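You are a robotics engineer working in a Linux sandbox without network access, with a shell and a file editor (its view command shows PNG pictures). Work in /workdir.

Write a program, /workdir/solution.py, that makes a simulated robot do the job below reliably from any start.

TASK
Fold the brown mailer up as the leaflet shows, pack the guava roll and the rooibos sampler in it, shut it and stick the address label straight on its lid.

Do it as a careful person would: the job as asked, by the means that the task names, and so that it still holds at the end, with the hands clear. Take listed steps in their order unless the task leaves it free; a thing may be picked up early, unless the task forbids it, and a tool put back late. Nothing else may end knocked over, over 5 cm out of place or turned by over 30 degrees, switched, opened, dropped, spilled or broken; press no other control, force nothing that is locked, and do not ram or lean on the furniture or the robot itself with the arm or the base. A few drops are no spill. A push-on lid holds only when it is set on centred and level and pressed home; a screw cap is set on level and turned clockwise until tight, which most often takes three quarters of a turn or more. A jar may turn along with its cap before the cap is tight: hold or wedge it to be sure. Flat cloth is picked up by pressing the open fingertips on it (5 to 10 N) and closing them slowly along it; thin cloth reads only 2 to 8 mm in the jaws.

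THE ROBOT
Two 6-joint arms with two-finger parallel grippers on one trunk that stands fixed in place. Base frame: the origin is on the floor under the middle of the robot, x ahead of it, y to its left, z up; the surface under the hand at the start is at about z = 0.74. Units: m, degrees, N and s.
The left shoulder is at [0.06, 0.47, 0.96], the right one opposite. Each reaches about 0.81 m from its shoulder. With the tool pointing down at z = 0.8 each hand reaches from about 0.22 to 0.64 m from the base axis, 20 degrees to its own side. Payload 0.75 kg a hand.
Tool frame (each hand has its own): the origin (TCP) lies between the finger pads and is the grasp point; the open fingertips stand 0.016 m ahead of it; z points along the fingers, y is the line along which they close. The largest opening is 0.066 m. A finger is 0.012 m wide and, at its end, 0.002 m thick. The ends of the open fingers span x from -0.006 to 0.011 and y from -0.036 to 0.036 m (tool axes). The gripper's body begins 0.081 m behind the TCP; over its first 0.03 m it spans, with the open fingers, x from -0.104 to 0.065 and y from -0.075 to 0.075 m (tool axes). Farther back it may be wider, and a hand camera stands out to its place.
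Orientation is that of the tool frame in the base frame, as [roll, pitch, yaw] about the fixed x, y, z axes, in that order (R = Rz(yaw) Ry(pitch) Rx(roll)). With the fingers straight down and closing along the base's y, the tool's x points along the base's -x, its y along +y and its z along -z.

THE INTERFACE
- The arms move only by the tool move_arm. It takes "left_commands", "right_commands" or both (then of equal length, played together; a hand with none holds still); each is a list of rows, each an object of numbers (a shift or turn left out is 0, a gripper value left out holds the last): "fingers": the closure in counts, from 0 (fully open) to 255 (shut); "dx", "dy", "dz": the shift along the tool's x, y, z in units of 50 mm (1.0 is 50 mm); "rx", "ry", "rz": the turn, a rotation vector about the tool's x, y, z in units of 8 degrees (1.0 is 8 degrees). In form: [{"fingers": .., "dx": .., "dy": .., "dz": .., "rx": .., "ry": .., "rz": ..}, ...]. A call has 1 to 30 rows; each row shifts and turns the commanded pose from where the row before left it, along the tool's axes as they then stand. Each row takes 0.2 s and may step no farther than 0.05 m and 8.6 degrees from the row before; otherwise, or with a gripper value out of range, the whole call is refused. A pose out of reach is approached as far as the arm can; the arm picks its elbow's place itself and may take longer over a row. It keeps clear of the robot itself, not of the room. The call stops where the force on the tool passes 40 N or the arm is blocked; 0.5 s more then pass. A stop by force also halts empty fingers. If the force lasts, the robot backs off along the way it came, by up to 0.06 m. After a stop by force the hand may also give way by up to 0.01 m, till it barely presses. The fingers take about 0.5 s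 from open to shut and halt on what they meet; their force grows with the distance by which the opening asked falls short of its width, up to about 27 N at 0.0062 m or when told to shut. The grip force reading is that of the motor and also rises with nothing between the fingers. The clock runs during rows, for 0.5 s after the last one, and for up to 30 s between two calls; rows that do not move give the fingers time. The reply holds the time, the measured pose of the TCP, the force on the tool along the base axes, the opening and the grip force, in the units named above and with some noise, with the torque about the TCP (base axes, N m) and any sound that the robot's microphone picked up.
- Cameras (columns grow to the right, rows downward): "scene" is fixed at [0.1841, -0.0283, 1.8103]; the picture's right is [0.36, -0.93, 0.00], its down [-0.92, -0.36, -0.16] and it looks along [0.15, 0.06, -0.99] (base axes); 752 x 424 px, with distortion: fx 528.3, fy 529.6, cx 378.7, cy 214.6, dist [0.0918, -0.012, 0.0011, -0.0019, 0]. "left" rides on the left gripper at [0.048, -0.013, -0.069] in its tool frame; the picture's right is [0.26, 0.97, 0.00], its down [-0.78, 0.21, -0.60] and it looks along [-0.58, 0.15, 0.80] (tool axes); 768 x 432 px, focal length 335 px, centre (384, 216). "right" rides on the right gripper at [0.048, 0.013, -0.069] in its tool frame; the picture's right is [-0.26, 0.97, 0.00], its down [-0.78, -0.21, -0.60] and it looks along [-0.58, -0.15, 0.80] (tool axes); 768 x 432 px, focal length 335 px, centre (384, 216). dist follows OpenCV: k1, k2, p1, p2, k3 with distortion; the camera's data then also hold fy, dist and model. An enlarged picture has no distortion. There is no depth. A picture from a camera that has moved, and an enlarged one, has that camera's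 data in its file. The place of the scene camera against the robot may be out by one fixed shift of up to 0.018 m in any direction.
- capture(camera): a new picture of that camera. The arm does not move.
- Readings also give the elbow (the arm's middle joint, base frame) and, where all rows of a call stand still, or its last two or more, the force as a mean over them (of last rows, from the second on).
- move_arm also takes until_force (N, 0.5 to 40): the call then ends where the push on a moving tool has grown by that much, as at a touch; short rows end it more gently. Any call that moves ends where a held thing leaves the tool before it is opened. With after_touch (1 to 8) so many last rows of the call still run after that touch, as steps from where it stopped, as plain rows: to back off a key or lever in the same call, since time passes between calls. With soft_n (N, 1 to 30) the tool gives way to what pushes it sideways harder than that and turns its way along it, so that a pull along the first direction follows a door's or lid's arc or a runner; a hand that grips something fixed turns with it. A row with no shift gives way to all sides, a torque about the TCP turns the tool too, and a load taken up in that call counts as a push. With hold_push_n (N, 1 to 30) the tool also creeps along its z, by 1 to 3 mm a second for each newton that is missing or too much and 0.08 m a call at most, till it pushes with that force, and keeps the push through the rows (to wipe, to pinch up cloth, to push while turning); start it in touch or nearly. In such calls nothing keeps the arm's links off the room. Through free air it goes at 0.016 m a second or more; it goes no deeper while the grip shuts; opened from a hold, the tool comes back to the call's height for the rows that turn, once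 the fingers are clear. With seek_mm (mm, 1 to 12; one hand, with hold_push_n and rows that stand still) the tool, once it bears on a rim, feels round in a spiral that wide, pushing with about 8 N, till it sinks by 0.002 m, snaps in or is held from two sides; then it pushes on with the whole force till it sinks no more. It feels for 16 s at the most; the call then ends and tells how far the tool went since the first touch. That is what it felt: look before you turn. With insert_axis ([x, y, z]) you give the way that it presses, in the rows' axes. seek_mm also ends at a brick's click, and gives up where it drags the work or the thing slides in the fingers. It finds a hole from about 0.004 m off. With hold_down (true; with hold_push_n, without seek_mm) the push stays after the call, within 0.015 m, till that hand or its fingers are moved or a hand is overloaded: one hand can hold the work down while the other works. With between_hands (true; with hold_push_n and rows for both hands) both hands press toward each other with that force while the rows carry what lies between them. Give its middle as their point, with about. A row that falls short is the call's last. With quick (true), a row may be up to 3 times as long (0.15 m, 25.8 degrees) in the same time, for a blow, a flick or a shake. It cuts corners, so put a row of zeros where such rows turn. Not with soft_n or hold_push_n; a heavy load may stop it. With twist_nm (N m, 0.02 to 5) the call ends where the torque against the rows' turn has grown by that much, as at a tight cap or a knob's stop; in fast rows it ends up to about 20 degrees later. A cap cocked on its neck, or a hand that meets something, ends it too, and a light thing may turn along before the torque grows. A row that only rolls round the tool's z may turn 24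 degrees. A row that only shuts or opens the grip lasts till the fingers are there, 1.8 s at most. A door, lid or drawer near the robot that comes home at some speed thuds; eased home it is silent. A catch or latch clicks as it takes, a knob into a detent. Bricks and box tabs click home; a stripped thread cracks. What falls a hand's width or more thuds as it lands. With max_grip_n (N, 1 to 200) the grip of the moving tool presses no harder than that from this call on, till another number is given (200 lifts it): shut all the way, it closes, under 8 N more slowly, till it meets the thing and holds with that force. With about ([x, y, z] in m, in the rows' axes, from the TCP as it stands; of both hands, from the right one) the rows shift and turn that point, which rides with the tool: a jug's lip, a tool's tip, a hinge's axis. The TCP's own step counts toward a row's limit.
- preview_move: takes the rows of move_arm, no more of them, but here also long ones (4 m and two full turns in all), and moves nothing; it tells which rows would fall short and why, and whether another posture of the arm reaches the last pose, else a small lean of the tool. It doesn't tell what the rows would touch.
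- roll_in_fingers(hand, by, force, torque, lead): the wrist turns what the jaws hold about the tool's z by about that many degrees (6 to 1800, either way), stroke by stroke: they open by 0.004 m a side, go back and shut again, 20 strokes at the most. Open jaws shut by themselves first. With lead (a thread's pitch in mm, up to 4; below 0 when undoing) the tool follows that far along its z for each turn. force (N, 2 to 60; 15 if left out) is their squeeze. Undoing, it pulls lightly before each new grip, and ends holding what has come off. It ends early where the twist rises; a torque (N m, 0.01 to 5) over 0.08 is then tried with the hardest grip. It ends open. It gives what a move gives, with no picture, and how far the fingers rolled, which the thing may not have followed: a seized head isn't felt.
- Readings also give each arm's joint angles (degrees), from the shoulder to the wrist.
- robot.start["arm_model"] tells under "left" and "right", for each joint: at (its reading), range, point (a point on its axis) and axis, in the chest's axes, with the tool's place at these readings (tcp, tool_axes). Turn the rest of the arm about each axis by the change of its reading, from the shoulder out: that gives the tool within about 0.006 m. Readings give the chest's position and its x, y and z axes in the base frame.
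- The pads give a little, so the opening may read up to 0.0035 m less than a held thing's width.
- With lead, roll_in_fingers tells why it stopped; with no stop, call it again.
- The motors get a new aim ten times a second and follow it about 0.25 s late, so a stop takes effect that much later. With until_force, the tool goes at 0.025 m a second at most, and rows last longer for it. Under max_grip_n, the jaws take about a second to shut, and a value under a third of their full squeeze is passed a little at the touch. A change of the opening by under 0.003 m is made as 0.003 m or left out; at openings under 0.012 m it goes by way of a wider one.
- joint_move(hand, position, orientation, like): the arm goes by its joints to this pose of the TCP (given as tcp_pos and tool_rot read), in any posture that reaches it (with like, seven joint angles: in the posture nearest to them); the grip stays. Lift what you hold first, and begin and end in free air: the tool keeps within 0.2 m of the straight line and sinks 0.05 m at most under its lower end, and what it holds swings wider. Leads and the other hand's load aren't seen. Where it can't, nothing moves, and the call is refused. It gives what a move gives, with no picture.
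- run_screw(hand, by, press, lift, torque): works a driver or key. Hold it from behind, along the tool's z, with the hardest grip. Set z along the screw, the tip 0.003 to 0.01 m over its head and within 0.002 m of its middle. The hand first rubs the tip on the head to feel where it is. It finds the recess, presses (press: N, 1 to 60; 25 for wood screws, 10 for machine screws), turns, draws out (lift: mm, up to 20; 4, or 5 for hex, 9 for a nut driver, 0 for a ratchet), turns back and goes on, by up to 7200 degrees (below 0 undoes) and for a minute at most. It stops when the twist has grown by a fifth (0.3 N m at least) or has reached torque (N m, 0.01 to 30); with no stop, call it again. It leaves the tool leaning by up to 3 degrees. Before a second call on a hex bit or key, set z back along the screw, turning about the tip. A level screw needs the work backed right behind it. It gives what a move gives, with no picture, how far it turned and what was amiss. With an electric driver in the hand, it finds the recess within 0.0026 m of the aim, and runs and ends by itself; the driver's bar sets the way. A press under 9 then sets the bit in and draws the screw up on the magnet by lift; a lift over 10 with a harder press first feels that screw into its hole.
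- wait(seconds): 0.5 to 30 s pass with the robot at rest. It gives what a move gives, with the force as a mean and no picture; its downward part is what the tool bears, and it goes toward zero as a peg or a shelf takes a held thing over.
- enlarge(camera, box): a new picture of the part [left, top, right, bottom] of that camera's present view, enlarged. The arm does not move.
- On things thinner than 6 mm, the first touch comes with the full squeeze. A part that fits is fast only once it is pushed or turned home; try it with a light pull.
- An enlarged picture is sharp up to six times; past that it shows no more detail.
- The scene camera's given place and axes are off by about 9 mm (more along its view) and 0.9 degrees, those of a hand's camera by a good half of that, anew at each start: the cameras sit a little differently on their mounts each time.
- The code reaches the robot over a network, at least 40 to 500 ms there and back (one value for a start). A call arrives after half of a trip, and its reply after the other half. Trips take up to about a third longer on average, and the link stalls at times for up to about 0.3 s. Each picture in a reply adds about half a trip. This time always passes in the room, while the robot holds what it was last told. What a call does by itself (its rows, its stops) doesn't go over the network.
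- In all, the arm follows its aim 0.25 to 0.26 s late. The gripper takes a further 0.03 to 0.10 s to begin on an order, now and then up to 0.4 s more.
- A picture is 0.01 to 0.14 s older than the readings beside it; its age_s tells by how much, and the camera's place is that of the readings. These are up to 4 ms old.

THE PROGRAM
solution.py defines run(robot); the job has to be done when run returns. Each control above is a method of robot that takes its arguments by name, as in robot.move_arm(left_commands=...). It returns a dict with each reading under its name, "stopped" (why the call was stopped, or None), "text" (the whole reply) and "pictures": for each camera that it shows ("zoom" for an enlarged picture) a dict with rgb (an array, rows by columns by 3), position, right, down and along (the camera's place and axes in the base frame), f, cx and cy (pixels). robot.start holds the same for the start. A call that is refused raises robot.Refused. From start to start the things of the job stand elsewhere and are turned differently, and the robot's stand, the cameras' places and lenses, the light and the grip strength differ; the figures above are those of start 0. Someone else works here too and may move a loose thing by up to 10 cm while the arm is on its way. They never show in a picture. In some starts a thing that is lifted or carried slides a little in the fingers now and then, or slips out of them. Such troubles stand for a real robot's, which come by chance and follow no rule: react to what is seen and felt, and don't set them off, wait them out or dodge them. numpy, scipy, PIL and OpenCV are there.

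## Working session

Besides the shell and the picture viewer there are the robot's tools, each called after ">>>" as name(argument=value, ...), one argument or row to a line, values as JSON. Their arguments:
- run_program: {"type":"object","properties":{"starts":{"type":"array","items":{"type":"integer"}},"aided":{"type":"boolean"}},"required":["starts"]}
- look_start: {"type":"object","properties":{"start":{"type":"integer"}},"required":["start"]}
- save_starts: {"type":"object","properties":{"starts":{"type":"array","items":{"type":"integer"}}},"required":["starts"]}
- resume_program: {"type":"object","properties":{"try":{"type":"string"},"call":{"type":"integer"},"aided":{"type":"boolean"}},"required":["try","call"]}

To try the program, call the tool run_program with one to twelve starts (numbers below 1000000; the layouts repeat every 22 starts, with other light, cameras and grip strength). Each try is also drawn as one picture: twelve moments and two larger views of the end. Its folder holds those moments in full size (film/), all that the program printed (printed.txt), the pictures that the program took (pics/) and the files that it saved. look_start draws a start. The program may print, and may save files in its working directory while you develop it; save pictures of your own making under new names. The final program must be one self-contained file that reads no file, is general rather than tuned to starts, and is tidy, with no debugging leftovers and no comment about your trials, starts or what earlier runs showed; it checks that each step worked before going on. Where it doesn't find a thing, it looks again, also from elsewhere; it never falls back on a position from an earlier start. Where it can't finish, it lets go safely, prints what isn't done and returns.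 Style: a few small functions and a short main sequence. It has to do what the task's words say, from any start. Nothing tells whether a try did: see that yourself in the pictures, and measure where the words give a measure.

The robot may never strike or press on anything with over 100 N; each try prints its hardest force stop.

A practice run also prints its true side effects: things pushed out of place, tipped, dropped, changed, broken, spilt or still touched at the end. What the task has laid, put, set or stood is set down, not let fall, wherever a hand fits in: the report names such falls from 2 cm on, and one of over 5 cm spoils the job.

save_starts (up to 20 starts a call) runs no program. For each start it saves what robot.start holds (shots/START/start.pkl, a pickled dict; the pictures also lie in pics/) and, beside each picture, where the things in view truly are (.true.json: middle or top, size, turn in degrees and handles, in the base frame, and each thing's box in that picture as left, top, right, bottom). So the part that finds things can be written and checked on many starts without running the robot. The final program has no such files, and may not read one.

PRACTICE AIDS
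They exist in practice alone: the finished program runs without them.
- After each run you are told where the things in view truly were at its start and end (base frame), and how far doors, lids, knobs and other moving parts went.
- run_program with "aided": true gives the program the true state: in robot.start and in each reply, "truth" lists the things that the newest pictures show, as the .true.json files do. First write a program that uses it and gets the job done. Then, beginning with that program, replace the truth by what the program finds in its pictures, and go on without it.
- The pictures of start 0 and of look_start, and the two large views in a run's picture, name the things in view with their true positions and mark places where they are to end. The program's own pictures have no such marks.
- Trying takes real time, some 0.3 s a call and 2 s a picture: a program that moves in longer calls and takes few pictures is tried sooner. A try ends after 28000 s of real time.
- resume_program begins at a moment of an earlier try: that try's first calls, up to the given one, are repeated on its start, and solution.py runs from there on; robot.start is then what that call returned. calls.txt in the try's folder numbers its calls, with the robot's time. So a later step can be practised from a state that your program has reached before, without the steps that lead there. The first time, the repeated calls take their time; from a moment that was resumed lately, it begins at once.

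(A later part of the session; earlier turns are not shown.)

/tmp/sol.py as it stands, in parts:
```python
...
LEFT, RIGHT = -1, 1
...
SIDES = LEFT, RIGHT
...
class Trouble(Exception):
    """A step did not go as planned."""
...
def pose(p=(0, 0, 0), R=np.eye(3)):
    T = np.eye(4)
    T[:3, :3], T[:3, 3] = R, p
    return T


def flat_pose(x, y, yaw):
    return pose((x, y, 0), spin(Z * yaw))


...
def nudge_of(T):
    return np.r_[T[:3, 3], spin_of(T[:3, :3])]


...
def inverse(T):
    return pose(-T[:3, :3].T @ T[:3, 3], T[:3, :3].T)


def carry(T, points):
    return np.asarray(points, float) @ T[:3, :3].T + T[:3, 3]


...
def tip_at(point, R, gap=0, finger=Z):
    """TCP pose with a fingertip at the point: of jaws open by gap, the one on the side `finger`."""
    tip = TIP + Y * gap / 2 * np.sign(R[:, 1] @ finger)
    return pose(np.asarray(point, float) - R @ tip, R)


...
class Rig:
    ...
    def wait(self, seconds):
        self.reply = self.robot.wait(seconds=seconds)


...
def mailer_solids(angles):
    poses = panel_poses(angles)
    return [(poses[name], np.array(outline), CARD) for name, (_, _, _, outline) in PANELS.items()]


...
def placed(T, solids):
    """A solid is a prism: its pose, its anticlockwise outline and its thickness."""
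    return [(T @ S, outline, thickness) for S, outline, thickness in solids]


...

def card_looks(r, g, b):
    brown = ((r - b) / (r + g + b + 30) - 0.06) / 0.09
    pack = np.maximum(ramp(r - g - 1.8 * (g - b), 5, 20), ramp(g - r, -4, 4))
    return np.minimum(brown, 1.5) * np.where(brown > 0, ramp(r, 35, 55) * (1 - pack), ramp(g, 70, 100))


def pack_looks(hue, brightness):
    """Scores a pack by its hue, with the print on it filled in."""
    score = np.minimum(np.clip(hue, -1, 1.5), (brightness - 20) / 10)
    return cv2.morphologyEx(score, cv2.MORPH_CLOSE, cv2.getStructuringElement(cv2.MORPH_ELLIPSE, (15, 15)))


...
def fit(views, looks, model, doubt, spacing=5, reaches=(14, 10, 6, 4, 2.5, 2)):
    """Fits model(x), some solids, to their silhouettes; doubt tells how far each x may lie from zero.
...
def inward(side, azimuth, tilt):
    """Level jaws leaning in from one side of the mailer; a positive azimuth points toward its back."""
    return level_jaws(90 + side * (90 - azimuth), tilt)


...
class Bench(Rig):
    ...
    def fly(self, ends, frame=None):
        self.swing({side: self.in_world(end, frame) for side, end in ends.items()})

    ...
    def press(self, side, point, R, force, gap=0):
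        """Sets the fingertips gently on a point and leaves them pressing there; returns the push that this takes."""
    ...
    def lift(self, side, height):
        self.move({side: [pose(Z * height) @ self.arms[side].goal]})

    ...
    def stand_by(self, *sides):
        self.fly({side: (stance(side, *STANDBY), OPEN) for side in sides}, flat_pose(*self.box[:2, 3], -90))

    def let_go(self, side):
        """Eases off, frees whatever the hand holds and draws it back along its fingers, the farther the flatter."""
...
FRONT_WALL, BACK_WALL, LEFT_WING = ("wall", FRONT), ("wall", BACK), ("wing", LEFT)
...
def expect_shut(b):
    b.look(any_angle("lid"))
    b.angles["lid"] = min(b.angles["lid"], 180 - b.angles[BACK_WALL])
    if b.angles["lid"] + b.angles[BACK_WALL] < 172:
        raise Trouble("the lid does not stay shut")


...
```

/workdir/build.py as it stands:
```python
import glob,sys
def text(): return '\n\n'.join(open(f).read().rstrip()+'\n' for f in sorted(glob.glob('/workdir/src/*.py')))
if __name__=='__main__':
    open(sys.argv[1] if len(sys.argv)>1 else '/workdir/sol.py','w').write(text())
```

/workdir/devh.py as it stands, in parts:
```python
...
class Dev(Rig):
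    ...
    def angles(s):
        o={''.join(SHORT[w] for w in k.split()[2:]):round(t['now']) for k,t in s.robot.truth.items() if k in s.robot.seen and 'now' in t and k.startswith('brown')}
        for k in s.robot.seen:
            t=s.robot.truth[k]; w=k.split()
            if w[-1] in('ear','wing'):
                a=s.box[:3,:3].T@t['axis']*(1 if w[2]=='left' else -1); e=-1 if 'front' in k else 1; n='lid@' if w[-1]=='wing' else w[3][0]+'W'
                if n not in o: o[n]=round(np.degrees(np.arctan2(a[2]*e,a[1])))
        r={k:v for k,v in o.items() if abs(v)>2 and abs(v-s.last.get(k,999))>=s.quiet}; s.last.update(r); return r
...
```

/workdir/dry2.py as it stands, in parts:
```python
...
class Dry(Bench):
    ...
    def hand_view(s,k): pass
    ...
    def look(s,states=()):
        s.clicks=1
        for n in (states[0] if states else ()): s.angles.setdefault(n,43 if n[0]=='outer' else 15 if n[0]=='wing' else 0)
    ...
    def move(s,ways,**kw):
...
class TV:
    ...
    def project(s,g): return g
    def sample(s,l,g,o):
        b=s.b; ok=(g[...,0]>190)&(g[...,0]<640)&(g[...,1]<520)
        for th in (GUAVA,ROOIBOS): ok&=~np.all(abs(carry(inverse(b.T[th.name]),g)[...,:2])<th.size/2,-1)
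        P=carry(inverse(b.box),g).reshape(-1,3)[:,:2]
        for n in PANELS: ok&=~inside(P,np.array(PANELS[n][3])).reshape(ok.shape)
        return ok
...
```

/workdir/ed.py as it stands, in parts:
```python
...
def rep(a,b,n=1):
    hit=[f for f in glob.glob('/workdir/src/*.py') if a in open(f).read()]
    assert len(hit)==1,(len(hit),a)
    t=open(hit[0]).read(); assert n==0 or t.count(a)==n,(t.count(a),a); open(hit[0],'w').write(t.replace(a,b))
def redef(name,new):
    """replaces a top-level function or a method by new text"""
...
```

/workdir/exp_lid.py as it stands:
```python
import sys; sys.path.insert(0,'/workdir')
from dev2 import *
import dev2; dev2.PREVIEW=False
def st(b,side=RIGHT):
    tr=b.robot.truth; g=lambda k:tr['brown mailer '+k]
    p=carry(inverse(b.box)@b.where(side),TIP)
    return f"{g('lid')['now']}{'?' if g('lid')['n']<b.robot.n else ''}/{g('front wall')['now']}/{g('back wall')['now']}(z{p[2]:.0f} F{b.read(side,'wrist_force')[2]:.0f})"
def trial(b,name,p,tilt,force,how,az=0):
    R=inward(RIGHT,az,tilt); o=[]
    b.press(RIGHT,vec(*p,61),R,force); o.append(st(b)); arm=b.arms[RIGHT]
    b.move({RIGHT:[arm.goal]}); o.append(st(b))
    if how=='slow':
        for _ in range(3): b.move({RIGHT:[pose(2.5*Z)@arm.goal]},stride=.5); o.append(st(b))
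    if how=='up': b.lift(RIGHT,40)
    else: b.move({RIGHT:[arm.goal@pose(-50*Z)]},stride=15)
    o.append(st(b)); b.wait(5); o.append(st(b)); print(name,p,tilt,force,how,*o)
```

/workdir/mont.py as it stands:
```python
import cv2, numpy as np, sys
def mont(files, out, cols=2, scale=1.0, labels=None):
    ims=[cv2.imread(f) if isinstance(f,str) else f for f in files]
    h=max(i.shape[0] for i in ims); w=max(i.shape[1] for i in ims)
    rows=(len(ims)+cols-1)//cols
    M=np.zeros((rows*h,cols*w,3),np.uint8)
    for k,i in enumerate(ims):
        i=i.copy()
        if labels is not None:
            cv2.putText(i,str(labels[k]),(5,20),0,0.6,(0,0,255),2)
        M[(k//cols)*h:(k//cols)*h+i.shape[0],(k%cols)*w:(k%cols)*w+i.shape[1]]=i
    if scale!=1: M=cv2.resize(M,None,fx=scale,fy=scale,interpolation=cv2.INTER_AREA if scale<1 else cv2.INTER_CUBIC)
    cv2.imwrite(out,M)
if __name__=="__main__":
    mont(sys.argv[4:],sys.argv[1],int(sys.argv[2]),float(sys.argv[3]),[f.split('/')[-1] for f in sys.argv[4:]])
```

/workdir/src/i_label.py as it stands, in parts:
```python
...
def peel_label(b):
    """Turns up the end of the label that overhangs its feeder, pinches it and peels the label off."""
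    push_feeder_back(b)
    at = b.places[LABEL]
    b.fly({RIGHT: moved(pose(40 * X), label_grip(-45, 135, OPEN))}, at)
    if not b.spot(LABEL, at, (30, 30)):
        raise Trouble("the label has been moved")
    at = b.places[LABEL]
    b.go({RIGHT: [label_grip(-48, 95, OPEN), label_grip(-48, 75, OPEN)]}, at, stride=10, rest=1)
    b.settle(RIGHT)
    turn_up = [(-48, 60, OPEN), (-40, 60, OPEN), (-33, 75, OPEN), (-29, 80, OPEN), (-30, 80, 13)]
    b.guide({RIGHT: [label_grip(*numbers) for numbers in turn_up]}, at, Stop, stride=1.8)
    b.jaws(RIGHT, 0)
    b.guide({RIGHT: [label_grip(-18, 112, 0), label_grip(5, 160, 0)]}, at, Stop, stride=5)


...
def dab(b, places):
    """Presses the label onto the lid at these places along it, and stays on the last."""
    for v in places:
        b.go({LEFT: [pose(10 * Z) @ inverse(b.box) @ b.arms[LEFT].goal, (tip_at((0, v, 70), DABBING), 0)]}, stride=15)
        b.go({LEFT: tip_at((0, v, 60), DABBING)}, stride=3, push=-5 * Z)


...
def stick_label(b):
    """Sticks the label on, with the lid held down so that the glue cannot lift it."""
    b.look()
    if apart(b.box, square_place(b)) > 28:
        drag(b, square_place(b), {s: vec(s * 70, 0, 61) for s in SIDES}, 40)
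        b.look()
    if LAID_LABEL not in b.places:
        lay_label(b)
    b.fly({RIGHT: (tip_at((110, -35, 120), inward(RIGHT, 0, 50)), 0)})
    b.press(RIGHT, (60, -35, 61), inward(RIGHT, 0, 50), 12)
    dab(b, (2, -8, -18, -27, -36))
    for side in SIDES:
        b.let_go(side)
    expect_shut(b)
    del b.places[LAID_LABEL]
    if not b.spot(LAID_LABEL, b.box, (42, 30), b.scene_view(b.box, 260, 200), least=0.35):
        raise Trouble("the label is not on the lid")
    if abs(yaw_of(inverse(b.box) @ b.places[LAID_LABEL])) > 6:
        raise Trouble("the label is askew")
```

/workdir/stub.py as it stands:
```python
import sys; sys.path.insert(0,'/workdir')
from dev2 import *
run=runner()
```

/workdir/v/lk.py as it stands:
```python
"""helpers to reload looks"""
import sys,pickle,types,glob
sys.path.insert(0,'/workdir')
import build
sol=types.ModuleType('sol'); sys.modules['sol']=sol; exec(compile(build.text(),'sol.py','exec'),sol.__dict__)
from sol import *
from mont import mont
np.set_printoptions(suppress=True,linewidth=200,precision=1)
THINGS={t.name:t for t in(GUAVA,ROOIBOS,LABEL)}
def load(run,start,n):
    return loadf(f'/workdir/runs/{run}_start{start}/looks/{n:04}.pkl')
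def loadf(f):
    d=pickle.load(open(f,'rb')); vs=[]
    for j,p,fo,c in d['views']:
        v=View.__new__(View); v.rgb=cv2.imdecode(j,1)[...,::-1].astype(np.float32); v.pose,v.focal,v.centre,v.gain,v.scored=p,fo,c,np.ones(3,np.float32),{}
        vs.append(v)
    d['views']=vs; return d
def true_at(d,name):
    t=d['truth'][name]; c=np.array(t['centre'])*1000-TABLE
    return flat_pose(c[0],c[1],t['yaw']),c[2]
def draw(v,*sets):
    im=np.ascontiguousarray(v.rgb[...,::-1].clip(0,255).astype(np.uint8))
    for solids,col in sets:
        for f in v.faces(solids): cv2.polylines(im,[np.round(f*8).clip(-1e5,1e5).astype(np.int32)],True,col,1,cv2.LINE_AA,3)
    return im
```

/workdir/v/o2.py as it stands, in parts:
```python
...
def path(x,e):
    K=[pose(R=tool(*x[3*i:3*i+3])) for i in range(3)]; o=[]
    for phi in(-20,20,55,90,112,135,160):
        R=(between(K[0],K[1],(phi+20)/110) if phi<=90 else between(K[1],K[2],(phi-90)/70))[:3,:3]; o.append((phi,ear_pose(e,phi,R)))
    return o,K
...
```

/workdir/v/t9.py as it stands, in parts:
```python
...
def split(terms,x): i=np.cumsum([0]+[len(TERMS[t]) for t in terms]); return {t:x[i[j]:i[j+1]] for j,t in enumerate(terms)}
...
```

```bash
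cd /workdir && cat src/g_folding.py
```

```text
# ---------------------------------------------------------------- folding the tray
# For each stage: the mailer's x, the y within the arms' reach, and the room (u, u, v, v) that it and the hands need.

FLAT_STAGE = (320, -60, 70, [(-220, 235, -60, 60), (-145, 145, -118, 118), (-200, 135, 160, 210)])
SIDE_STAGE = {LEFT: (422, -60, 70, [(-250, 222, -60, 80), (-145, 145, -118, 60)]),
              RIGHT: (395, -40, 110, [(-100, 275, -80, 100)])}
PACKING_STAGE = (395, -35, 70, [(-140, 215, -60, 130), (-185, 255, 20, 90)])
FRONT_WALL, BACK_WALL, LEFT_WING = ("wall", FRONT), ("wall", BACK), ("wing", LEFT)


def any_angle(panel):
    return [{panel: angle} for angle in range(0, 121, 8)]


def arc(crease, out, angle, radius, under=0):
    """The point on, or so far under, a panel that lay flat along `out` and is raised by the angle."""
    return vec(*crease) + (out * cos(angle) + Z * sin(angle)) * radius + (out * sin(angle) - Z * cos(angle)) * under


def drag(b, goal, spots, lean):
    """Drags the mailer to that pose, with a fingertip of each hand on its spot."""
    hands = {s: AHEAD[:3, :3] @ inward(s, 10, lean) for s in SIDES}

    def on_spot(s, at, height=1):
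        return tip_at(carry(at, spots[s] + height * Z), hands[s])

    b.swing({s: (on_spot(s, b.box, 110), 0) for s in SIDES})
    pushes = {s: b.press(s, spots[s], b.box[:3, :3].T @ hands[s], 12) for s in SIDES}
    b.move({s: [on_spot(s, between(b.box, goal, k / 4)) for k in (1, 2, 3, 4)] for s in SIDES}, push=pushes, stride=10)
    for _ in range(2):
        lag = {s: (carry(goal, spots[s]) - carry(b.where(s), TIP)) * (X + Y) for s in SIDES}
        b.move({s: [pose(lag[s]) @ b.arms[s].goal] for s in SIDES}, push=pushes, stride=4)
    b.move({s: [pose(3 * Z) @ b.where(s), pose(90 * Z) @ b.where(s)] for s in SIDES})
    b.box = goal
    b.stand_by(*SIDES)


def square_up(b):
    goal = b.clear_place(*FLAT_STAGE)
    for _ in range(3):
        _, b.box = b.spot_blank()
        if apart(b.box, goal) < 14:
            return
        skew = wrap(yaw_of(b.box) + 90)
        drag(b, goal, {s: vec(s * 116, 84 if s * skew < 10 else 15, 3) for s in SIDES}, 16)
    raise Trouble("the mailer does not come along")


def wing_grip(wall, lid, wing, slant, out=25):
    """The left hand pinching the left wing, with back wall and lid at these slopes and the wing at this angle."""
    along, face = vec(0, cos(lid), sin(lid)), vec(0, -sin(lid), cos(lid))
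    outward = face * sin(wing) - X * cos(wing)
    point = arc((-82.3, 56.6, 1.5), Y, wall, 59) + 70 * along + out * outward
    return tip_at(point, tool_axes(-outward * cos(slant) - along * sin(slant), along))


def raised_grip(wall, out=25):
    """The grip on the wing while the back wall is raised, with the wing bent to keep the hand clear."""
    stages = np.array([(12, 12, 38, 3), (30, 27, 27, 10), (60, 56, 6, 14), (75, 71, -4, 14), (120, 116, -4, 14),
                       (137, 131, -8, 14), (152, 144, -8, 14)])
    return wing_grip(*(np.interp(wall, stages[:, 0], column) for column in stages.T), out)


def at_wing_edge(angle, radius, R):
    return tip_at(arc((-82.3, 182, 1.5), -X, angle, radius), R, OPEN, -X)


def rub_wing_up(b):
    def at(angle, radius):
        tilt = min(2 + 0.6 * angle, 28)
        return pose(-3 * Y) @ at_wing_edge(angle, radius, spin(X * (16 - 0.6 * tilt)) @ stacked_jaws(0, tilt, -Y))

    b.fly({LEFT: (pose(90 * Z) @ at(0, 62), OPEN)})
    b.rub_up(LEFT, at(0, 62), at(0, 38), [at(angle, 49) for angle in (0, 4, 12, 20, 30)], X)
    b.go({LEFT: [at(45, 38), at(60, 42), at(35, 68)]}, stride=8)
    b.lift(LEFT, 60)


def pinch_flat_wing(b):
    """Holds the lid down, rubs the left wing's edge up, gets a finger under it and pinches it."""
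    R = stacked_jaws(6, 52, Y)
    b.fly({RIGHT: (tip_at((35, 185, 110), level_jaws(150, 40)), 0)})
    b.press(RIGHT, (35, 185, 4), level_jaws(150, 40), 18)
    b.angles.update({BACK_WALL: 0, "lid": 0})
    b.look()
    for _ in range(3):
        rub_wing_up(b)
        b.fly({LEFT: pose(70 * Z) @ at_wing_edge(15, 68, R)})
        b.look(any_angle(LEFT_WING))
        if b.angles[LEFT_WING] > 8:
            break
    b.go({LEFT: [at_wing_edge(15, 68, R), at_wing_edge(7, 64, R)]})
    b.go({LEFT: [at_wing_edge(*place, R) for place in ((0, 60), (0, 42), (15, 40), (28, 36), (40, 26))]}, stride=5)
    b.go({LEFT: (wing_grip(0, 0, 45, -4), 0)}, stride=11, rest=2)
    b.expect_grip(LEFT, 1, 8, "the wing")
    b.lift(RIGHT, 50)


def pinch_raised_wing(b):
    wall, lid = b.angles[BACK_WALL], b.angles["lid"]
    grip = raised_grip(wall + lid / 2) if wall + lid < 60 else wing_grip(wall, wall + lid, 6, 14)
    b.fly({LEFT: (grip @ pose(-70 * Z), 50)})
    b.go({LEFT: grip}, stride=10)
    b.jaws(LEFT, 0)
    b.expect_grip(LEFT, 1, 8, "the wing")


def crease_front_wall(b):
    """Holds the front wall down and tips the rest up by the wing, which leaves the wall's edge off the table."""
    def tipped(angle, wing, slant):
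        return turned_about(vec(0, -56.6, 1.5), X * angle) @ wing_grip(0, 0, wing, slant)

    b.fly({RIGHT: (tip_at((-10, -72, 50), level_jaws(-90, 7)), 0)})
    b.press(RIGHT, (-10, -72, 3), level_jaws(-90, 7), 21)
    b.go({LEFT: [tipped(*numbers) for numbers in ((8, 36, 0), (18, 20, 7), (30, 5, 10), (40, 0, 10), (50, 0, 10))]},
         stride=15)
    b.wait(4)
    b.go({LEFT: [tipped(35, 3, 10), tipped(22, 20, 8)]})
    b.lift(RIGHT, 50)
    b.box = flat_pose(FLAT_STAGE[0] + 25, b.box[1, 3], -90)
    b.go({LEFT: [tipped(22, 20, 8), raised_grip(12)]}, stride=20)
    b.stand_by(RIGHT)
    b.angles.update({FRONT_WALL: 20, BACK_WALL: 10, "lid": 0, LEFT_WING: 38})


def raise_back_wall(b):
    """Folds the back wall far over by the wing, so that it springs back to about upright."""
    b.stand_by(*SIDES)
    b.look(any_angle(BACK_WALL))
    if b.angles[BACK_WALL] < 15 or FRONT_WALL not in b.angles:
        if apart(b.box, b.clear_place(*FLAT_STAGE)) > 45:
            square_up(b)
        pinch_flat_wing(b)
        crease_front_wall(b)
    else:
        pinch_raised_wing(b)
    b.look()
    on_wing = carry(inverse(b.box @ panel_poses(b.angles)[LEFT_WING]) @ b.where(LEFT), TIP)
    out = np.clip(-84 - on_wing[0], 22, 40)
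    b.fly({RIGHT: (tip_at((200, 0, 100), level_jaws(0, 0)), OPEN)})
    b.press(RIGHT, (200, 0, 3), level_jaws(0, 0), 27, OPEN)
    for wall in (90, 120):
        slopes = np.linspace(b.angles[BACK_WALL] + b.angles["lid"] / 2, wall, 6)[1:]
        b.go({LEFT: [raised_grip(slope, out) for slope in slopes]}, stride=15)
        b.angles.update({BACK_WALL: wall - 14, "lid": 10, LEFT_WING: -4})
        with suppress(Trouble):
            b.look()
    b.go({LEFT: [raised_grip(slope, out) for slope in (137, 152)]}, stride=15)
    b.wait(30)
    b.expect_grip(LEFT, 1, 8, "the wing")
    upright = wing_grip(86, 86, 6, 14, out)
    b.go({LEFT: [raised_grip(slope, out) for slope in (137, 120, 105)] + [upright]})
    b.lift(RIGHT, 110)
    b.stand_by(RIGHT)
    b.angles.update({BACK_WALL: 84, "lid": 0, LEFT_WING: 8})
    b.go({LEFT: pose(15 * Z) @ upright})
    b.box = b.clear_place(*SIDE_STAGE[LEFT])
    b.go({LEFT: pose(15 * Z) @ upright}, stride=20)
    b.go({LEFT: upright}, stride=6, rest=2)
    b.let_go(LEFT)
    b.look(any_angle(BACK_WALL))
    if b.angles[BACK_WALL] < 65:
        raise Trouble("the back wall does not stand")


def raise_front_wall(b):
    """Gets a finger under the front wall and folds it far over."""
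    def under(angle, radius, raised=0):
        return tip_at(arc((-52, -56.6, 1.5 + raised), -Y, angle, radius, 1.5), stacked_jaws(112, 33, X), OPEN, -Y)

    b.look(any_angle(FRONT_WALL))
    b.fly({LEFT: (tip_at((-160, 10, 70), level_jaws(0, 45)), 0)})
    b.press(LEFT, (-104, 18, 3), level_jaws(0, 45), 27)
    b.look()
    b.fly({RIGHT: under(10, 66, 70)})
    b.go({RIGHT: under(8, 66)})
    b.go({RIGHT: under(7, 50)}, stride=6)
    b.go({RIGHT: [under(angle, 47) for angle in (30, 60, 90, 120, 140, 150)]}, stride=8)
    b.wait(30)
    b.go({RIGHT: [under(125, 48), under(100, 52), under(75, 56), under(70, 90)]}, stride=12)
    b.angles[FRONT_WALL] = 85
    b.stand_by(RIGHT)
    b.let_go(LEFT)
    b.look(any_angle(FRONT_WALL))
    if b.angles[FRONT_WALL] < 60:
        raise Trouble("the front wall does not stand")


def wall_grip(side, height=28, v=-18):
    return tip_at((side * 90, v, height), stacked_jaws(0, 0, Y))


def grip_wall(b, side):
    b.fly({side: (wall_grip(side, 95), 40)})
    b.go({side: wall_grip(side)})
    b.jaws(side, 0)
    b.expect_grip(side, 4, 14, "the side wall")


def shift(b, stage):
    """Carries the mailer by its left wall to a clear place for this stage."""
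    b.look()
    goal = b.clear_place(*stage)
    grip_wall(b, LEFT)
    b.go({LEFT: wall_grip(LEFT, 36)})
    b.box = goal
    b.go({LEFT: wall_grip(LEFT, 36)}, stride=20, swing=4)
    b.go({LEFT: wall_grip(LEFT)}, stride=4, rest=1)
    b.let_go(LEFT)
    b.look()
    if apart(b.box, goal) > 22:
        raise Trouble("the mailer did not come along")


def steady(b, side):
    """Holds the mailer down with one hand: by that side's wall once it stands, else by the floor."""
    if ("outer", side) in b.angles:
        grip_wall(b, side)
        b.go({side: wall_grip(side, 27)}, push=-8 * Z, rest=2)
    else:
        R = stacked_jaws(90 + 78 * side, 14, Y)
        b.fly({side: (tip_at((side * 85, -12, 90), R), 0)})
        b.press(side, (side * 60, -12, 3), R, 20)
    b.look()


EAR_SWEEP = {BACK: [(-20, -12, 48, 12), (20, -7, 50, 13), (55, 4, 52, 16), (90, 5, 52, 19), (125, 9, 52, 16),
                    (155, 14, 52, 12)],
             FRONT: [(-20, 12, 44, 11), (20, 12, 44, 12), (55, 12, 46, 16), (90, 8, 46, 19), (125, 0, 46, 16),
                     (155, -12, 48, 12)]}


def fold_ears(b, side):
    """Sweeps both ears of one side far in, low down where their walls do not yield."""
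    def behind(end, angle, azimuth, tilt, height):
        offset = spin(-Z * side * end * angle) @ vec(side * 44, end * 5, 0)
        return tip_at(vec(side * 90, end * 57.5, height) + offset, inward(side, azimuth, tilt))

    clear = tip_at((side * 165, 0, 80), inward(side, 5, 46))
    b.fly({side: (clear, 0)})
    for end in (BACK, FRONT):
        sweep = [behind(end, *numbers) for numbers in EAR_SWEEP[end]]
        b.go({side: [pose((side * 25, 0, 62)) @ sweep[0], sweep[0]]}, rest=1)
        b.settle(side)
        b.go({side: sweep[1:]}, stride=10)
        b.wait(8)
        b.go({side: [sweep[4], sweep[3], pose((side * 25, 0, 10)) @ sweep[3], clear]}, stride=15)
        b.angles["ear", side, end] = 92


def straighten_walls(b, side):
    """Pushes the back and front walls past upright, which makes up for what they have sunk."""
    R = inward(side, -15, 52)
    outside, behind, over = (tip_at((side * u, v, 124), R) for u, v in ((165, 105), (112, 105), (112, 48)))
    b.go({side: [outside, behind]})
    b.go({side: over}, stride=10)
    b.go({side: [behind, outside]})
    R = inward(side, 8, 24)
    outside, before, over = (tip_at((side * u, v, w), R) for u, v, w in ((140, -85, 80), (78, -80, 48), (78, -55, 48)))
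    b.go({side: [outside, before]})
    b.go({side: over}, stride=6)
    b.go({side: [before, outside]})


def on_side(side, outer, inner, radius, tilt, sunk=0, leading=False):
    """A fingertip under the inner side wall, with the outer wall raised and the inner one bent by these angles."""
    out = X * side
    top = arc(arc((side * 93.3, -8, 1.5 - sunk), out, outer, 59.1), out, outer + min(90, 0.7 * inner), 6.8)
    point = arc(top, out, outer + inner, radius, 1.5)
    gap = min(OPEN, (96 - side * point[0]) / cos(tilt)) if inner > 60 else OPEN
    return tip_at(point, stacked_jaws(90 + side * (90 - 0.6 * tilt), tilt, Y), gap, -out if leading else out), gap


def raise_side(b, side):
    """Rubs the side's edge up and folds the side upright."""
    def at(angle, radius):
        return on_side(side, angle, 0, radius, min(6 + angle / 4, 14))[0]

    b.fly({side: (at(35, 90), OPEN)})
    b.go({side: at(9, 71)})
    b.rub_up(side, at(0.3, 70), at(0.3, 45), [at(angle, 57) for angle in (0, 2, 8, 16)], -side * X)
    b.go({side: [at(25, 50), at(40, 49)]}, stride=7, push=-4 * side * b.box[:3, 0])
    b.go({side: [at(55, 48), at(70, 47), at(94, 44)]}, stride=10)
    b.wait(2)
    b.go({side: [at(60, 50), at(36, 64), at(40, 95)]}, stride=15)
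    b.angles.update({("outer", side): 45, ("top", side): 5})
    b.look(any_angle(("outer", side)))


def rolled(side, outer):
    """A rolled side wall, which has sprung half open unless its outer wall is upright."""
    return {("outer", side): outer, ("top", side): 85 if outer > 80 else 53, ("inner", side): 95 if outer > 80 else 47}


def straddle_side(b, side):
    """Pushes the raised side upright with one finger and bends its inner wall down over the ears with the other."""
    def at(*numbers):
        return on_side(side, *numbers, leading=True)

    def outside(u, w, gap=55):
        return tip_at((side * u, -8, w), stacked_jaws(90 + side * 70, 25, Y), gap, side * X), gap

    if ("inner", side) in b.angles:
        b.fly({side: outside(156, 100)})
        b.go({side: [outside(156, 28), outside(138, 37), outside(118, 47), outside(97, 50, OPEN)]}, stride=10)
    else:
        b.go({side: [moved(pose((side * 15, 0, height)), at(36, 0, 64, 14)) for height in (45, 0)]})
        b.go({side: [at(50, 0, 50, 15), at(70, 0, 46, 20), at(90, 0, 42, 25), at(90, 30, 40, 25), at(90, 60, 38, 25, 2)]},
             stride=9)
    b.angles.update(rolled(side, 48))
    b.guide({side: [at(90, inner, 38, tilt, 5) for inner, tilt in ((90, 20), (115, 12), (140, 5))]}, stride=8)


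def squeeze_side(b, side):
    """Squeezes the inner wall home, low down and rising so that its tabs clear the floor, and strokes it down."""
    def at(gap, height):
        return pose(-side * X * max(gap / 2 - 6, 0)) @ wall_grip(side, height, -8), gap

    for rise in (2, 4, 6):
        b.guide({side: [at(36, 6)]}, stride=8)
        b.guide({side: [at(gap, 7 + k * rise) for k, gap in enumerate((26, 20, 12, 0))]}, stride=3, rest=1)
        if b.opening(side) < 12:
            break
    b.expect_grip(side, 5, 12, "the side wall squeezed shut")
    b.jaws(side, 0, max_grip_n=11)
    b.guide({side: [at(0, 6)]}, stride=3)
    for force, lean in ((14, 0), (21, 5)):
        if not b.clicks:
            leaning = moved(turned_about(vec(side * 90, 0, 35), -side * lean * Y), at(0, 6))
            b.guide({side: [leaning]}, push=-force * Z, swing=2, rest=2)
    b.move({side: [b.where(side)]}, push=-4 * Z)
    b.move({side: [(b.where(side), gap) for gap in (16, 30)]}, max_grip_n=200)
    b.angles.update(rolled(side, 90))
    b.lift(side, 85)


def lock_side(b, side, outcomes):
    """Presses across the top of a side wall till its tabs have clicked."""
    top, R = vec(side * 88, -8, 62), spin(X * 14) @ inward(side, 0, 0)
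    b.fly({side: (tip_at(top + 45 * Z, R), 0)})
    for force in (22, 27):
        b.look(outcomes)
        if b.angles["outer", side] < 75:
            raise Trouble("the side has sprung open")
        b.press(side, top, R, force)
        b.lift(side, 45)
        if b.clicks:
            return


def roll_side(b, side):
    """Folds the ears in, and the side up and over them, while the other hand holds the mailer."""
    outer = ("outer", side)

    def lies_flat():
        return b.angles.get(outer, 0) < 28 and ("inner", side) not in b.angles

    steady(b, -side)
    if outer not in b.angles:
        fold_ears(b, side)
    if ("outer", -side) not in b.angles:
        straighten_walls(b, side)
    for _ in range(4):
        if lies_flat():
            raise_side(b, side)
    if lies_flat():
        raise Trouble("the side does not come up")
    b.clicks = 0
    straddle_side(b, side)
    squeeze_side(b, side)
    b.stand_by(side)
    b.let_go(-side)


def fold_side(b, side):
    outer, outcomes = ("outer", side), [rolled(side, angle) for angle in (15, 32, 48, 64, 90)]
    b.look(outcomes if ("inner", side) in b.angles else any_angle(outer) if outer in b.angles else ())
    if b.angles.get(outer, 0) < 80:
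        roll_side(b, side)
    lock_side(b, side, outcomes)
    b.stand_by(side)
    b.look(outcomes)
    if b.angles[outer] < 80 or not b.clicks:
        raise Trouble("its tabs do not hold")
```

```bash
cd /workdir/v && cat > t_rigid.py <<'E'
from lk import *
import os,re
RIG={('wall',1):90.5,('wall',-1):89.5}
for s in SIDES: RIG.update({('outer',s):90,('top',s):87,('inner',s):92,('ear',s,1):90,('ear',s,-1):90})
for d in sys.argv[1:]:
    d='/workdir/runs/082_start'+d; on=False; A=[];B=[]
    for l in open(d+'/trace.txt'):
        if '## 10' in l: on=True
        if ' CAL ' in l: cal=l.split()[2:5]
        if on and 'LOOK' in l:
            n=int(l.split()[0]); L=loadf(f'{d}/looks/{n:04}.pkl'); box,ang=L['after']
            free={k:v for k,v in ang.items() if k not in RIG}
            def model(x): return box@flat_pose(*x[:3]),{**RIG,**{k:a+c for (k,a),c in zip(free.items(),x[3:])}}
            x,_,seen=fit(L['views'],card_looks,lambda x:placed(model(x)[0],mailer_solids(model(x)[1])),[10,10,4]+[8]*len(free))
            A.append(nudge_of(inverse(L['true'])@box)[[0,1,5]]); B.append([*nudge_of(inverse(L['true'])@model(x)[0])[[0,1,5]],seen])
    A,B=np.array(A),np.array(B)
    print(d[-3:],cal,len(A),'free',A.mean(0),A.std(0),np.abs(A).max(0),'rigid',B.mean(0),B.std(0),np.abs(B).max(0),B[:,3].min().round(2),flush=True)
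E
export OMP_NUM_THREADS=1; (timeout 560 python t_rigid.py 264 265 269 270 > /tmp/a.txt &  timeout 560 python t_rigid.py 275 277 278 283 > /tmp/b.txt; wait); cat /tmp/a.txt /tmp/b.txt
```

```text
264 ['0.7', '-2.0', '0.4'] 10 free [ 0.5 -2.5  0.3] [2.1 0.5 0.2] [4.3 3.4 0.5] rigid [ 1.1 -2.6  0.4  1. ] [1.1 0.7 0.2 0. ] [3.6 3.4 0.7 1. ] 0.91
265 ['-1.6', '0.7', '-0.4'] 10 free [-0.3  0.4 -0.3] [0.3 0.2 0.2] [0.7 0.8 0.5] rigid [-0.4  0.3 -0.2  1. ] [0.3 0.2 0.2 0. ] [0.9 0.7 0.6 1. ] 0.87
269 ['2.5', '1.1', '-0.0'] 14 free [ 2.6  1.3 -0.2] [0.7 0.6 0.2] [3.3 1.9 0.5] rigid [ 3.1  1.4 -0.2  1. ] [0.5 0.6 0.2 0. ] [3.7 1.9 0.5 1. ] 0.85
270 ['-0.7', '7.2', '-0.1'] 10 free [-1.1  7.5 -0.1] [0.6 0.4 0.2] [2.  7.9 0.6] rigid [-0.4  7.3  0.   1. ] [0.3 0.5 0.3 0. ] [1.1 7.9 0.6 1. ] 0.99
275 ['-1.5', '-5.2', '-0.1'] 10 free [-1.1 -5.8 -0.3] [1.1 0.6 0.2] [3.  6.5 0.5] rigid [-1.  -5.9 -0.2  1. ] [0.9 0.6 0.2 0. ] [2.2 6.8 0.5 1. ] 0.93
277 ['-0.9', '-2.7', '0.5'] 10 free [-2.4 -2.7  0.5] [0.7 0.3 0.2] [3.4 3.3 0.7] rigid [-1.6 -2.9  0.6  1. ] [0.6 0.4 0.2 0. ] [2.3 3.7 1.  1. ] 0.93
278 ['-0.2', '1.7', '0.1'] 11 free [-0.8  0.8  0.1] [0.7 0.3 0.1] [2.5 1.2 0.3] rigid [-0.3  0.7  0.2  1. ] [0.4 0.3 0.2 0. ] [1.  1.5 0.4 1. ] 0.97
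283 ['-2.3', '-6.0', '-0.5'] 12 free [-2.8 -5.8 -0.4] [0.4 0.3 0.1] [3.2 6.2 0.6] rigid [-2.2 -6.  -0.2  1. ] [0.5 0.3 0.2 0. ] [3.  6.6 0.5 1. ] 0.95
```

```bash
cd /workdir && cat ed.py && cat > /tmp/e.py <<'E'
import sys; sys.path.insert(0,'/workdir')
from ed import *
redef('expect_shut','''def lid_gap(b, side):
    """The height of the dark gap that a hand's camera sees between the lid and the side wall."""
    view, seam = b.hand_view(side), np.moveaxis(np.mgrid[0:1, -45:-14:2, 50:90], 0, -1)[0] + side * 83 * X
    shades = np.median(view.sample(brightness, view.project(carry(b.box, seam))), 0)
    return np.sum(shades < 0.6 * np.percentile(shades, 75))


def lid_is_flush(b):
    b.look([{"lid": angle} for angle in range(0, 91, 3)])
    if b.angles["lid"] + b.angles[BACK_WALL] < 162:
        raise Trouble("the lid's flap is not tucked in")
    return min(lid_gap(b, side) for side in SIDES) < 4


def press_lid(b):
    R = inward(RIGHT, 0, 50)
    b.fly({RIGHT: (tip_at((110, -35, 120), R), 0)})
    b.press(RIGHT, (60, -35, 61), R, 12)


def leave_lid(b):
    b.move({RIGHT: [pose(7 * Z) @ b.arms[RIGHT].goal]}, stride=0.5)
    b.lift(RIGHT, 40)
    b.stand_by(RIGHT)


def seat_lid(b):
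    """Presses the lid down again, each time for longer, till it stays flush with the walls."""
    for seconds in (5, 15, 30):
        if lid_is_flush(b):
            return
        press_lid(b)
        b.wait(seconds)
        leave_lid(b)
    if not lid_is_flush(b):
        raise Trouble("the lid does not stay shut")
''')
rep('''    b.stand_by(RIGHT)
    expect_shut(b)''','''    b.stand_by(RIGHT)
    seat_lid(b)''')
rep('''    b.fly({RIGHT: (tip_at((110, -35, 120), inward(RIGHT, 0, 50)), 0)})
    b.press(RIGHT, (60, -35, 61), inward(RIGHT, 0, 50), 12)
    dab(b, (2, -8, -18, -27, -36))
    for side in SIDES:
        b.let_go(side)
    expect_shut(b)''','''    press_lid(b)
    dab(b, (2, -8, -18, -27, -36))
    b.let_go(LEFT)
    leave_lid(b)
    seat_lid(b)''')
rep('"""Sticks the label on, with the lid held down so that the glue cannot lift it."""','"""Lays the label on the lid and dabs it down while the other hand keeps the lid shut."""')
rep('(-30, 80, 13)]','(-27, 78, 13)]')
rep('''def card_looks(r, g, b):''','''def brightness(r, g, b):
    return (r + g + b) / 3


def card_looks(r, g, b):''')
rep('def pack_looks(hue, brightness):','def pack_looks(hue, level):')
rep('(brightness - 20) / 10','(level - 20) / 10')
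E
python /tmp/e.py; grep -n "lid" src/i_label.py | head -20; cat dry2.py
```

```text
import glob
def rep(a,b,n=1):
    hit=[f for f in glob.glob('/workdir/src/*.py') if a in open(f).read()]
    assert len(hit)==1,(len(hit),a)
    t=open(hit[0]).read(); assert n==0 or t.count(a)==n,(t.count(a),a); open(hit[0],'w').write(t.replace(a,b))
def redef(name,new):
    """replaces a top-level function or a method by new text"""
    import re
    for f in glob.glob('/workdir/src/*.py'):
        t=open(f).read(); m=re.search(r'^( *)def '+name+r'\(.*\n(?:(?:\1 +.*)?\n)*',t,re.M)
        if m:
            tail=m[0][len(m[0].rstrip('\n')):]; open(f,'w').write(t[:m.start()]+(new.strip('\n')+tail if new else '')+t[m.end():]); return
    raise KeyError(name)
73:    """Holds the label over the lid and sees how it sits in the fingers: its shift and its turn."""
88:    """Presses the label onto the lid at these places along it, and stays on the last."""
95:    """Lays the label's far end on the lid and dabs it down before the fingers let go of the near end."""
110:    """Lays the label on the lid and dabs it down while the other hand keeps the lid shut."""
117:    press_lid(b)
120:    leave_lid(b)
121:    seat_lid(b)
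124:        raise Trouble("the label is not on the lid")
"""dry run of the integrated program on a perfect robot; clearances by source line, worst over layouts"""
import sys,pickle,os,traceback
sys.path[:0]=['/workdir','/workdir/v']
import build; open('/workdir/sol.py','w').write(build.text())
import sol; from sol import *
import check; from lay import layout
from scipy.spatial import cKDTree
SRC=open('/workdir/sol.py').read().split('\n'); REP={}
def site():
    fs=[f for f in traceback.extract_stack() if f.filename.endswith('sol.py') and f.name not in('go','fly','move','swing','attempt','lift','<lambda>')]
    return '>'.join(f'{f.name}:{f.lineno}' for f in fs[-2:]),any(f.name=='swing' for f in traceback.extract_stack())
def note(at,what,val,L):
    r=REP.setdefault(at,{}).setdefault(what,{}); r[L]=min(val,r.get(L,1e9))
class Fake:
    class Refused(Exception): pass
    def __init__(s,L): s.start=pickle.load(open(f'/workdir/shots/{L}/start.pkl','rb'))
    def move_arm(s,**k): return s.start
    wait=move_arm
def sdist(P,T,h):
    Q=carry(inverse(T),P); Q[:,:2]=abs(Q[:,:2]); Q-=h; return (np.linalg.norm(np.maximum(Q,0),axis=1)+np.minimum(Q.max(1),0)).min()
class Dry(Bench):
    def __init__(s,L):
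        super().__init__(Fake(L)); s.L=L; tr=layout(L); s.T={n:flat_pose(*np.array(t['centre'][:2])*1000,t['yaw']) for n,t in tr.items() if 'centre' in t and 'yaw' in t}; s.dragged=False; s.ys=[]; s.gone=set()
    def where(s,k): return s.arms[k].goal if s.arms[k].goal is not None else Rig.where(s,k)
    def opening(s,k): return s.arms[k].gap
    def expect_grip(s,*a): pass
    def settle(s,*a): pass
    def read(s,k,w): return np.array([0,0,30.]) if w=='wrist_force' else Bench.read(s,k,w)
    def hand_view(s,k): pass
    def scene_view(s,*a): pass
    def calibrate(s,*a): pass
    def look(s,states=()):
        s.clicks=1
        for n in (states[0] if states else ()): s.angles.setdefault(n,43 if n[0]=='outer' else 15 if n[0]=='wing' else 0)
    def clear_place(s,*a): T=Bench.clear_place(s,*a); s.ys.append(int(T[1,3])); s.want=T; return T
    def spot_blank(s): return None,s.box if s.box is getattr(s,'want',0) else s.T['brown mailer']
    def spot(s,thing,*a,**k): s.places[thing]=s.box if thing is LAID_LABEL else s.T[thing.name]; return True
    def swing(s,ends):
        try: Rig.swing(s,ends)
        except Trouble as e:
            for k,end in ends.items():
                T,g=end if isinstance(end,tuple) else (end,s.arms[k].gap); s.feasible(site()[0],k,T); s.arms[k].goal,s.arms[k].gap=T,g
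            if 'swing' in str(e): note(site()[0],'FLIP',0,s.L)
    def feasible(s,at,k,T):
        a=s.arms[k]; n='LR'[k>0]
        try: q=a.joints_for(T)
        except Trouble: q=a.solve(T); note(at,n+'.FAIL',0,s.L)
        l=np.linalg.norm(nudge_of(inverse(T)@a.true_pose(q))[3:]); m=np.minimum(q-JOINT_RANGE[0],JOINT_RANGE[1]-q); m[1:3]+=8
        if l>.1: note(at,n+'.lean',-l,s.L)
        if m.min()<8: note(at,f'{n}.q{m.argmin()}',m.min(),s.L)
        if q[4]<14: note(at,f'{n}.sing',q[4],s.L)
        return True
    def move(s,ways,**kw):
        tr=s.track(ways,25,10); n=len(next(iter(tr.values()))); at,sw=site()
        for i in sorted({*range(n-1,0,-max(1,n//7))}):
            H={k:tr[k][i] if k in tr else (s.arms[k].goal,s.arms[k].gap) for k in s.arms}; C={}
            for k,(T,g) in H.items():
                ok=s.feasible(at,k,T) if k in tr else np.linalg.norm(T[:3,3]-T[:3,2]*199.7-s.arms[k].shoulder)<604
                C[k]={p:P[::3] for p,P in check.cloud(k,T,g,s.arms[k] if ok else None).items()}
            PP=panel_poses(s.angles); O={'feeder':(s.T['address label']@pose(42*Y),(60,59,75)),'label':(s.T['address label'],(30,41,76)),'guava':(s.T['guava roll'],(63,20,17)),'rooibos':(s.T['rooibos sampler'],(48,23,18))}
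            for k in tr:
                nm='LR'[k>0]
                for p,P in C[k].items():
                    fin=p in('f+','f-'); p='f' if fin else p
                    if not fin and P[:,2].min()<10: note(at,f'{nm}.{p}/table',P[:,2].min(),s.L)
                    d=sdist(P,pose((-10,0,0)),(200,900,93))
                    if d<15: note(at,f'{nm}.{p}/plate',d,s.L)
                    if P[:,0].max()>640: note(at,f'{nm}/far',660-P[:,0].max(),s.L)
                    if P[:,2].min()<95:
                        for o,(T,h) in O.items():
                            if o in s.gone or (fin and o in s.target): continue
                            d=sdist(P,T,h)
                            if d<10: note(at,f'{nm}.{p}/{o}',d,s.L)
                    if sw or 'pick' in at or 'pack' in at or 'shove' in at:
                        for name in PANELS:
                            if abs(PP[name]-np.eye(4)).max()<.01 or np.linalg.norm(P.mean(0)-carry(s.box@PP[name],[*np.mean(PANELS[name][3],0),0]))>260: continue
                            d=check.panel_dist(P,name,s.box@PP[name]).min()
                            if d<14: note(at,f'{nm}.{p}/{check.nm(name)}',d,s.L)
            A,B=(np.vstack(list(C[k].values()))[::2] for k in SIDES); d=cKDTree(A).query(B,distance_upper_bound=30)[0].min()
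            if d<20: note(at,'hands',d,s.L)
        try: Rig.move(s,ways,**kw)
        except Trouble as e:
            if 'swing' in str(e): note(at,'FLIP',0,s.L)
            for k in tr: s.arms[k].goal,s.arms[k].gap=tr[k][-1]
_sh,_la,_pf=sol.shove_pack,sol.lay_aside,sol.push_feeder_back
def sh(b,th,way):
    t=b.target; b.target=[th.name.split()[0]]; _sh(b,th,way); b.T[th.name]=pose(way)@b.T[th.name]; b.ys.append(f'{th.name[0]}{np.linalg.norm(way):.0f}'); b.target=t
class TV:
    def __init__(s,b): s.b=b
    def project(s,g): return g
    def sample(s,l,g,o):
        b=s.b; ok=(g[...,0]>190)&(g[...,0]<640)&(g[...,1]<520)
        for th in (GUAVA,ROOIBOS): ok&=~np.all(abs(carry(inverse(b.T[th.name]),g)[...,:2])<th.size/2,-1)
        P=carry(inverse(b.box),g).reshape(-1,3)[:,:2]
        for n in PANELS: ok&=~inside(P,np.array(PANELS[n][3])).reshape(ok.shape)
        return ok
_bp=sol.bare_place
def bp(b,th):
    b.hand_view=b.scene_view=lambda *a:TV(b); b.new=_bp(b,th); return b.new
def la(b,th):
    t=b.target; b.target=[th.name.split()[0]]; j=b.jaws
    def jaws(k,g,**o):
        if g>60: b.T[th.name]=b.new
        j(k,g,**o)
    b.jaws=jaws; _la(b,th); del b.jaws; b.target=t; b.ys.append(f'{th.name[0]}>{b.new[0,3]:.0f},{b.new[1,3]:.0f},{yaw_of(b.new):.0f}')
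def pf(b):
    t=b.target; b.target=['feeder','label']; f=b.find
    def find(th): b.T[th.name]=b.T[th.name]@pose(Y*(38-b.feeder_leeway)); b.ys.append(f'F{50-b.feeder_leeway:.0f}'); return f(th)
    b.find=find; _pf(b); del b.find; b.target=t
sol.shove_pack,sol.lay_aside,sol.bare_place,sol.push_feeder_back=sh,la,bp,pf
sol.balance=lambda v:0; sol.fit=lambda *a:(np.zeros(4),0,1); sol.sight_camera=lambda *a,**k:(np.eye(4),)
def one(L):
    REP.clear(); b=Dry(L); lo,hi=map(int,os.environ.get('ST','0-99').split('-'))
    for i,(what,f,*a) in enumerate(STEPS):
        b.target=[o for o in('guava','rooibos','label') if o in what and 'find' not in what]; keep=set(REP)
        if i>hi: break
        try: f(b,*a)
        except Trouble as e: note(what,str(e),0,L)
        b.gone|=set(b.target)
        if i<lo: REP.clear()
    return b.ys,dict(REP)
if __name__=='__main__':
    from multiprocessing import Pool
    Ls=[int(x) for x in sys.argv[1:]] or list(range(22)); R=Pool(2).map(one,Ls); ALL={}
    print(*[f'{L}:{r[0]}' for L,r in zip(Ls,R)] if os.environ.get('YS') else '')
    for _,r in R:
        for at in r:
            for w in r[at]: ALL.setdefault(at,{}).setdefault(w,{}).update(r[at][w])
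    for at in sorted(ALL,key=lambda a:int(a.split(':')[1].split('>')[0]) if ':' in a else 0):
        print(at,*[f"{w}={min(v.values()):.0f}@{min(v,key=v.get)}"+(f'x{len(v)}' if len(v)>1 else '') for w,v in ALL[at].items()])
```

```bash
cd /workdir && sed -i 's/^sol.balance=lambda v:0;/sol.lid_gap=lambda *a:0; sol.lid_yield=lambda *a:6; sol.balance=lambda v:0;/' dry2.py && OMP_NUM_THREADS=1 ST=12-14 timeout 570 python dry2.py 2>&1 | cut -c1-220 | tail -40
```

```text
fold_lid_edges:1523>fold_flap:1485 R.f/flap=4@10x22
fold_lid_edges:1523>fold_flap:1486 R.lean=-6@4x3
fold_lid_edges:1523>fold_flap:1488 R.lean=-2@4
fold_lid_edges:1534 R.d405/feeder=6@10
shut_lid:1585 R.lean=-7@4x3
shut_lid:1589>guide:781 R.sing=7@15x22
peel_label:1643>push_feeder_back:1632 R.f/plate=13@1
peel_label:1643>push_feeder_back:1636 R.f/plate=6@1x2
peel_label:1652>guide:781 R.f/feeder=5@4x22 R.f/plate=1@6x5
take_label:1665>peel_label:1649 R.f/plate=11@6x2
lay_label:1699>guide:781 R.rail/plate=10@7x22
lay_label:1701>stand_by:827 hands=13@4x22
stick_label:1712>lay_label:1698 hands=18@11x22
stick_label:1712>lay_label:1700 R.rail/plate=11@7x22
```

```bash
cd /workdir && cp stub.py solution.py && cat summ.py | head -30
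```

```text
import sys,glob,re
for d in sorted(glob.glob(f'runs/{sys.argv[1]}_*')):
    L=open(d+'/trace.txt').read().split('\n'); s=int(d.split('start')[1]); out=[]; step=''
    for l in L:
        w=l.split()
        if '##' in w: step=w[2]
        elif '!!' in w: out.append(f"{w[0]}[{step}] "+re.sub(r'\(the readings.*?\)|; the commanded.*|the force on the tool passed its limit|stopped in ','',l.split(': ',1)[-1]))
        elif 'LOOK' in w:
            e=[float(x) for x in l.split('[')[1].split(']')[0].split()]; seen=l.split(']')[1].split()[0]
            if max(abs(e[0]),abs(e[1]))>6 or abs(e[2])>1.5 or seen=='None' or float(seen)<.6: out.append(f'{w[0]}[{step}] LOOK{e} {seen}')
        elif 'thud' in l: out.append(f'{w[0]}[{step}] thud')
    print(f'== {s} (L{s%22}) step {step} n={L[-2].split()[0]}', open(d+'/printed.txt').read().strip().split('\n')[-1][:60] if glob.glob(d+'/printed.txt') else '')
    for o in out[:int(sys.argv[2]) if len(sys.argv)>2 else 9]: print('   ',o[:110])
```

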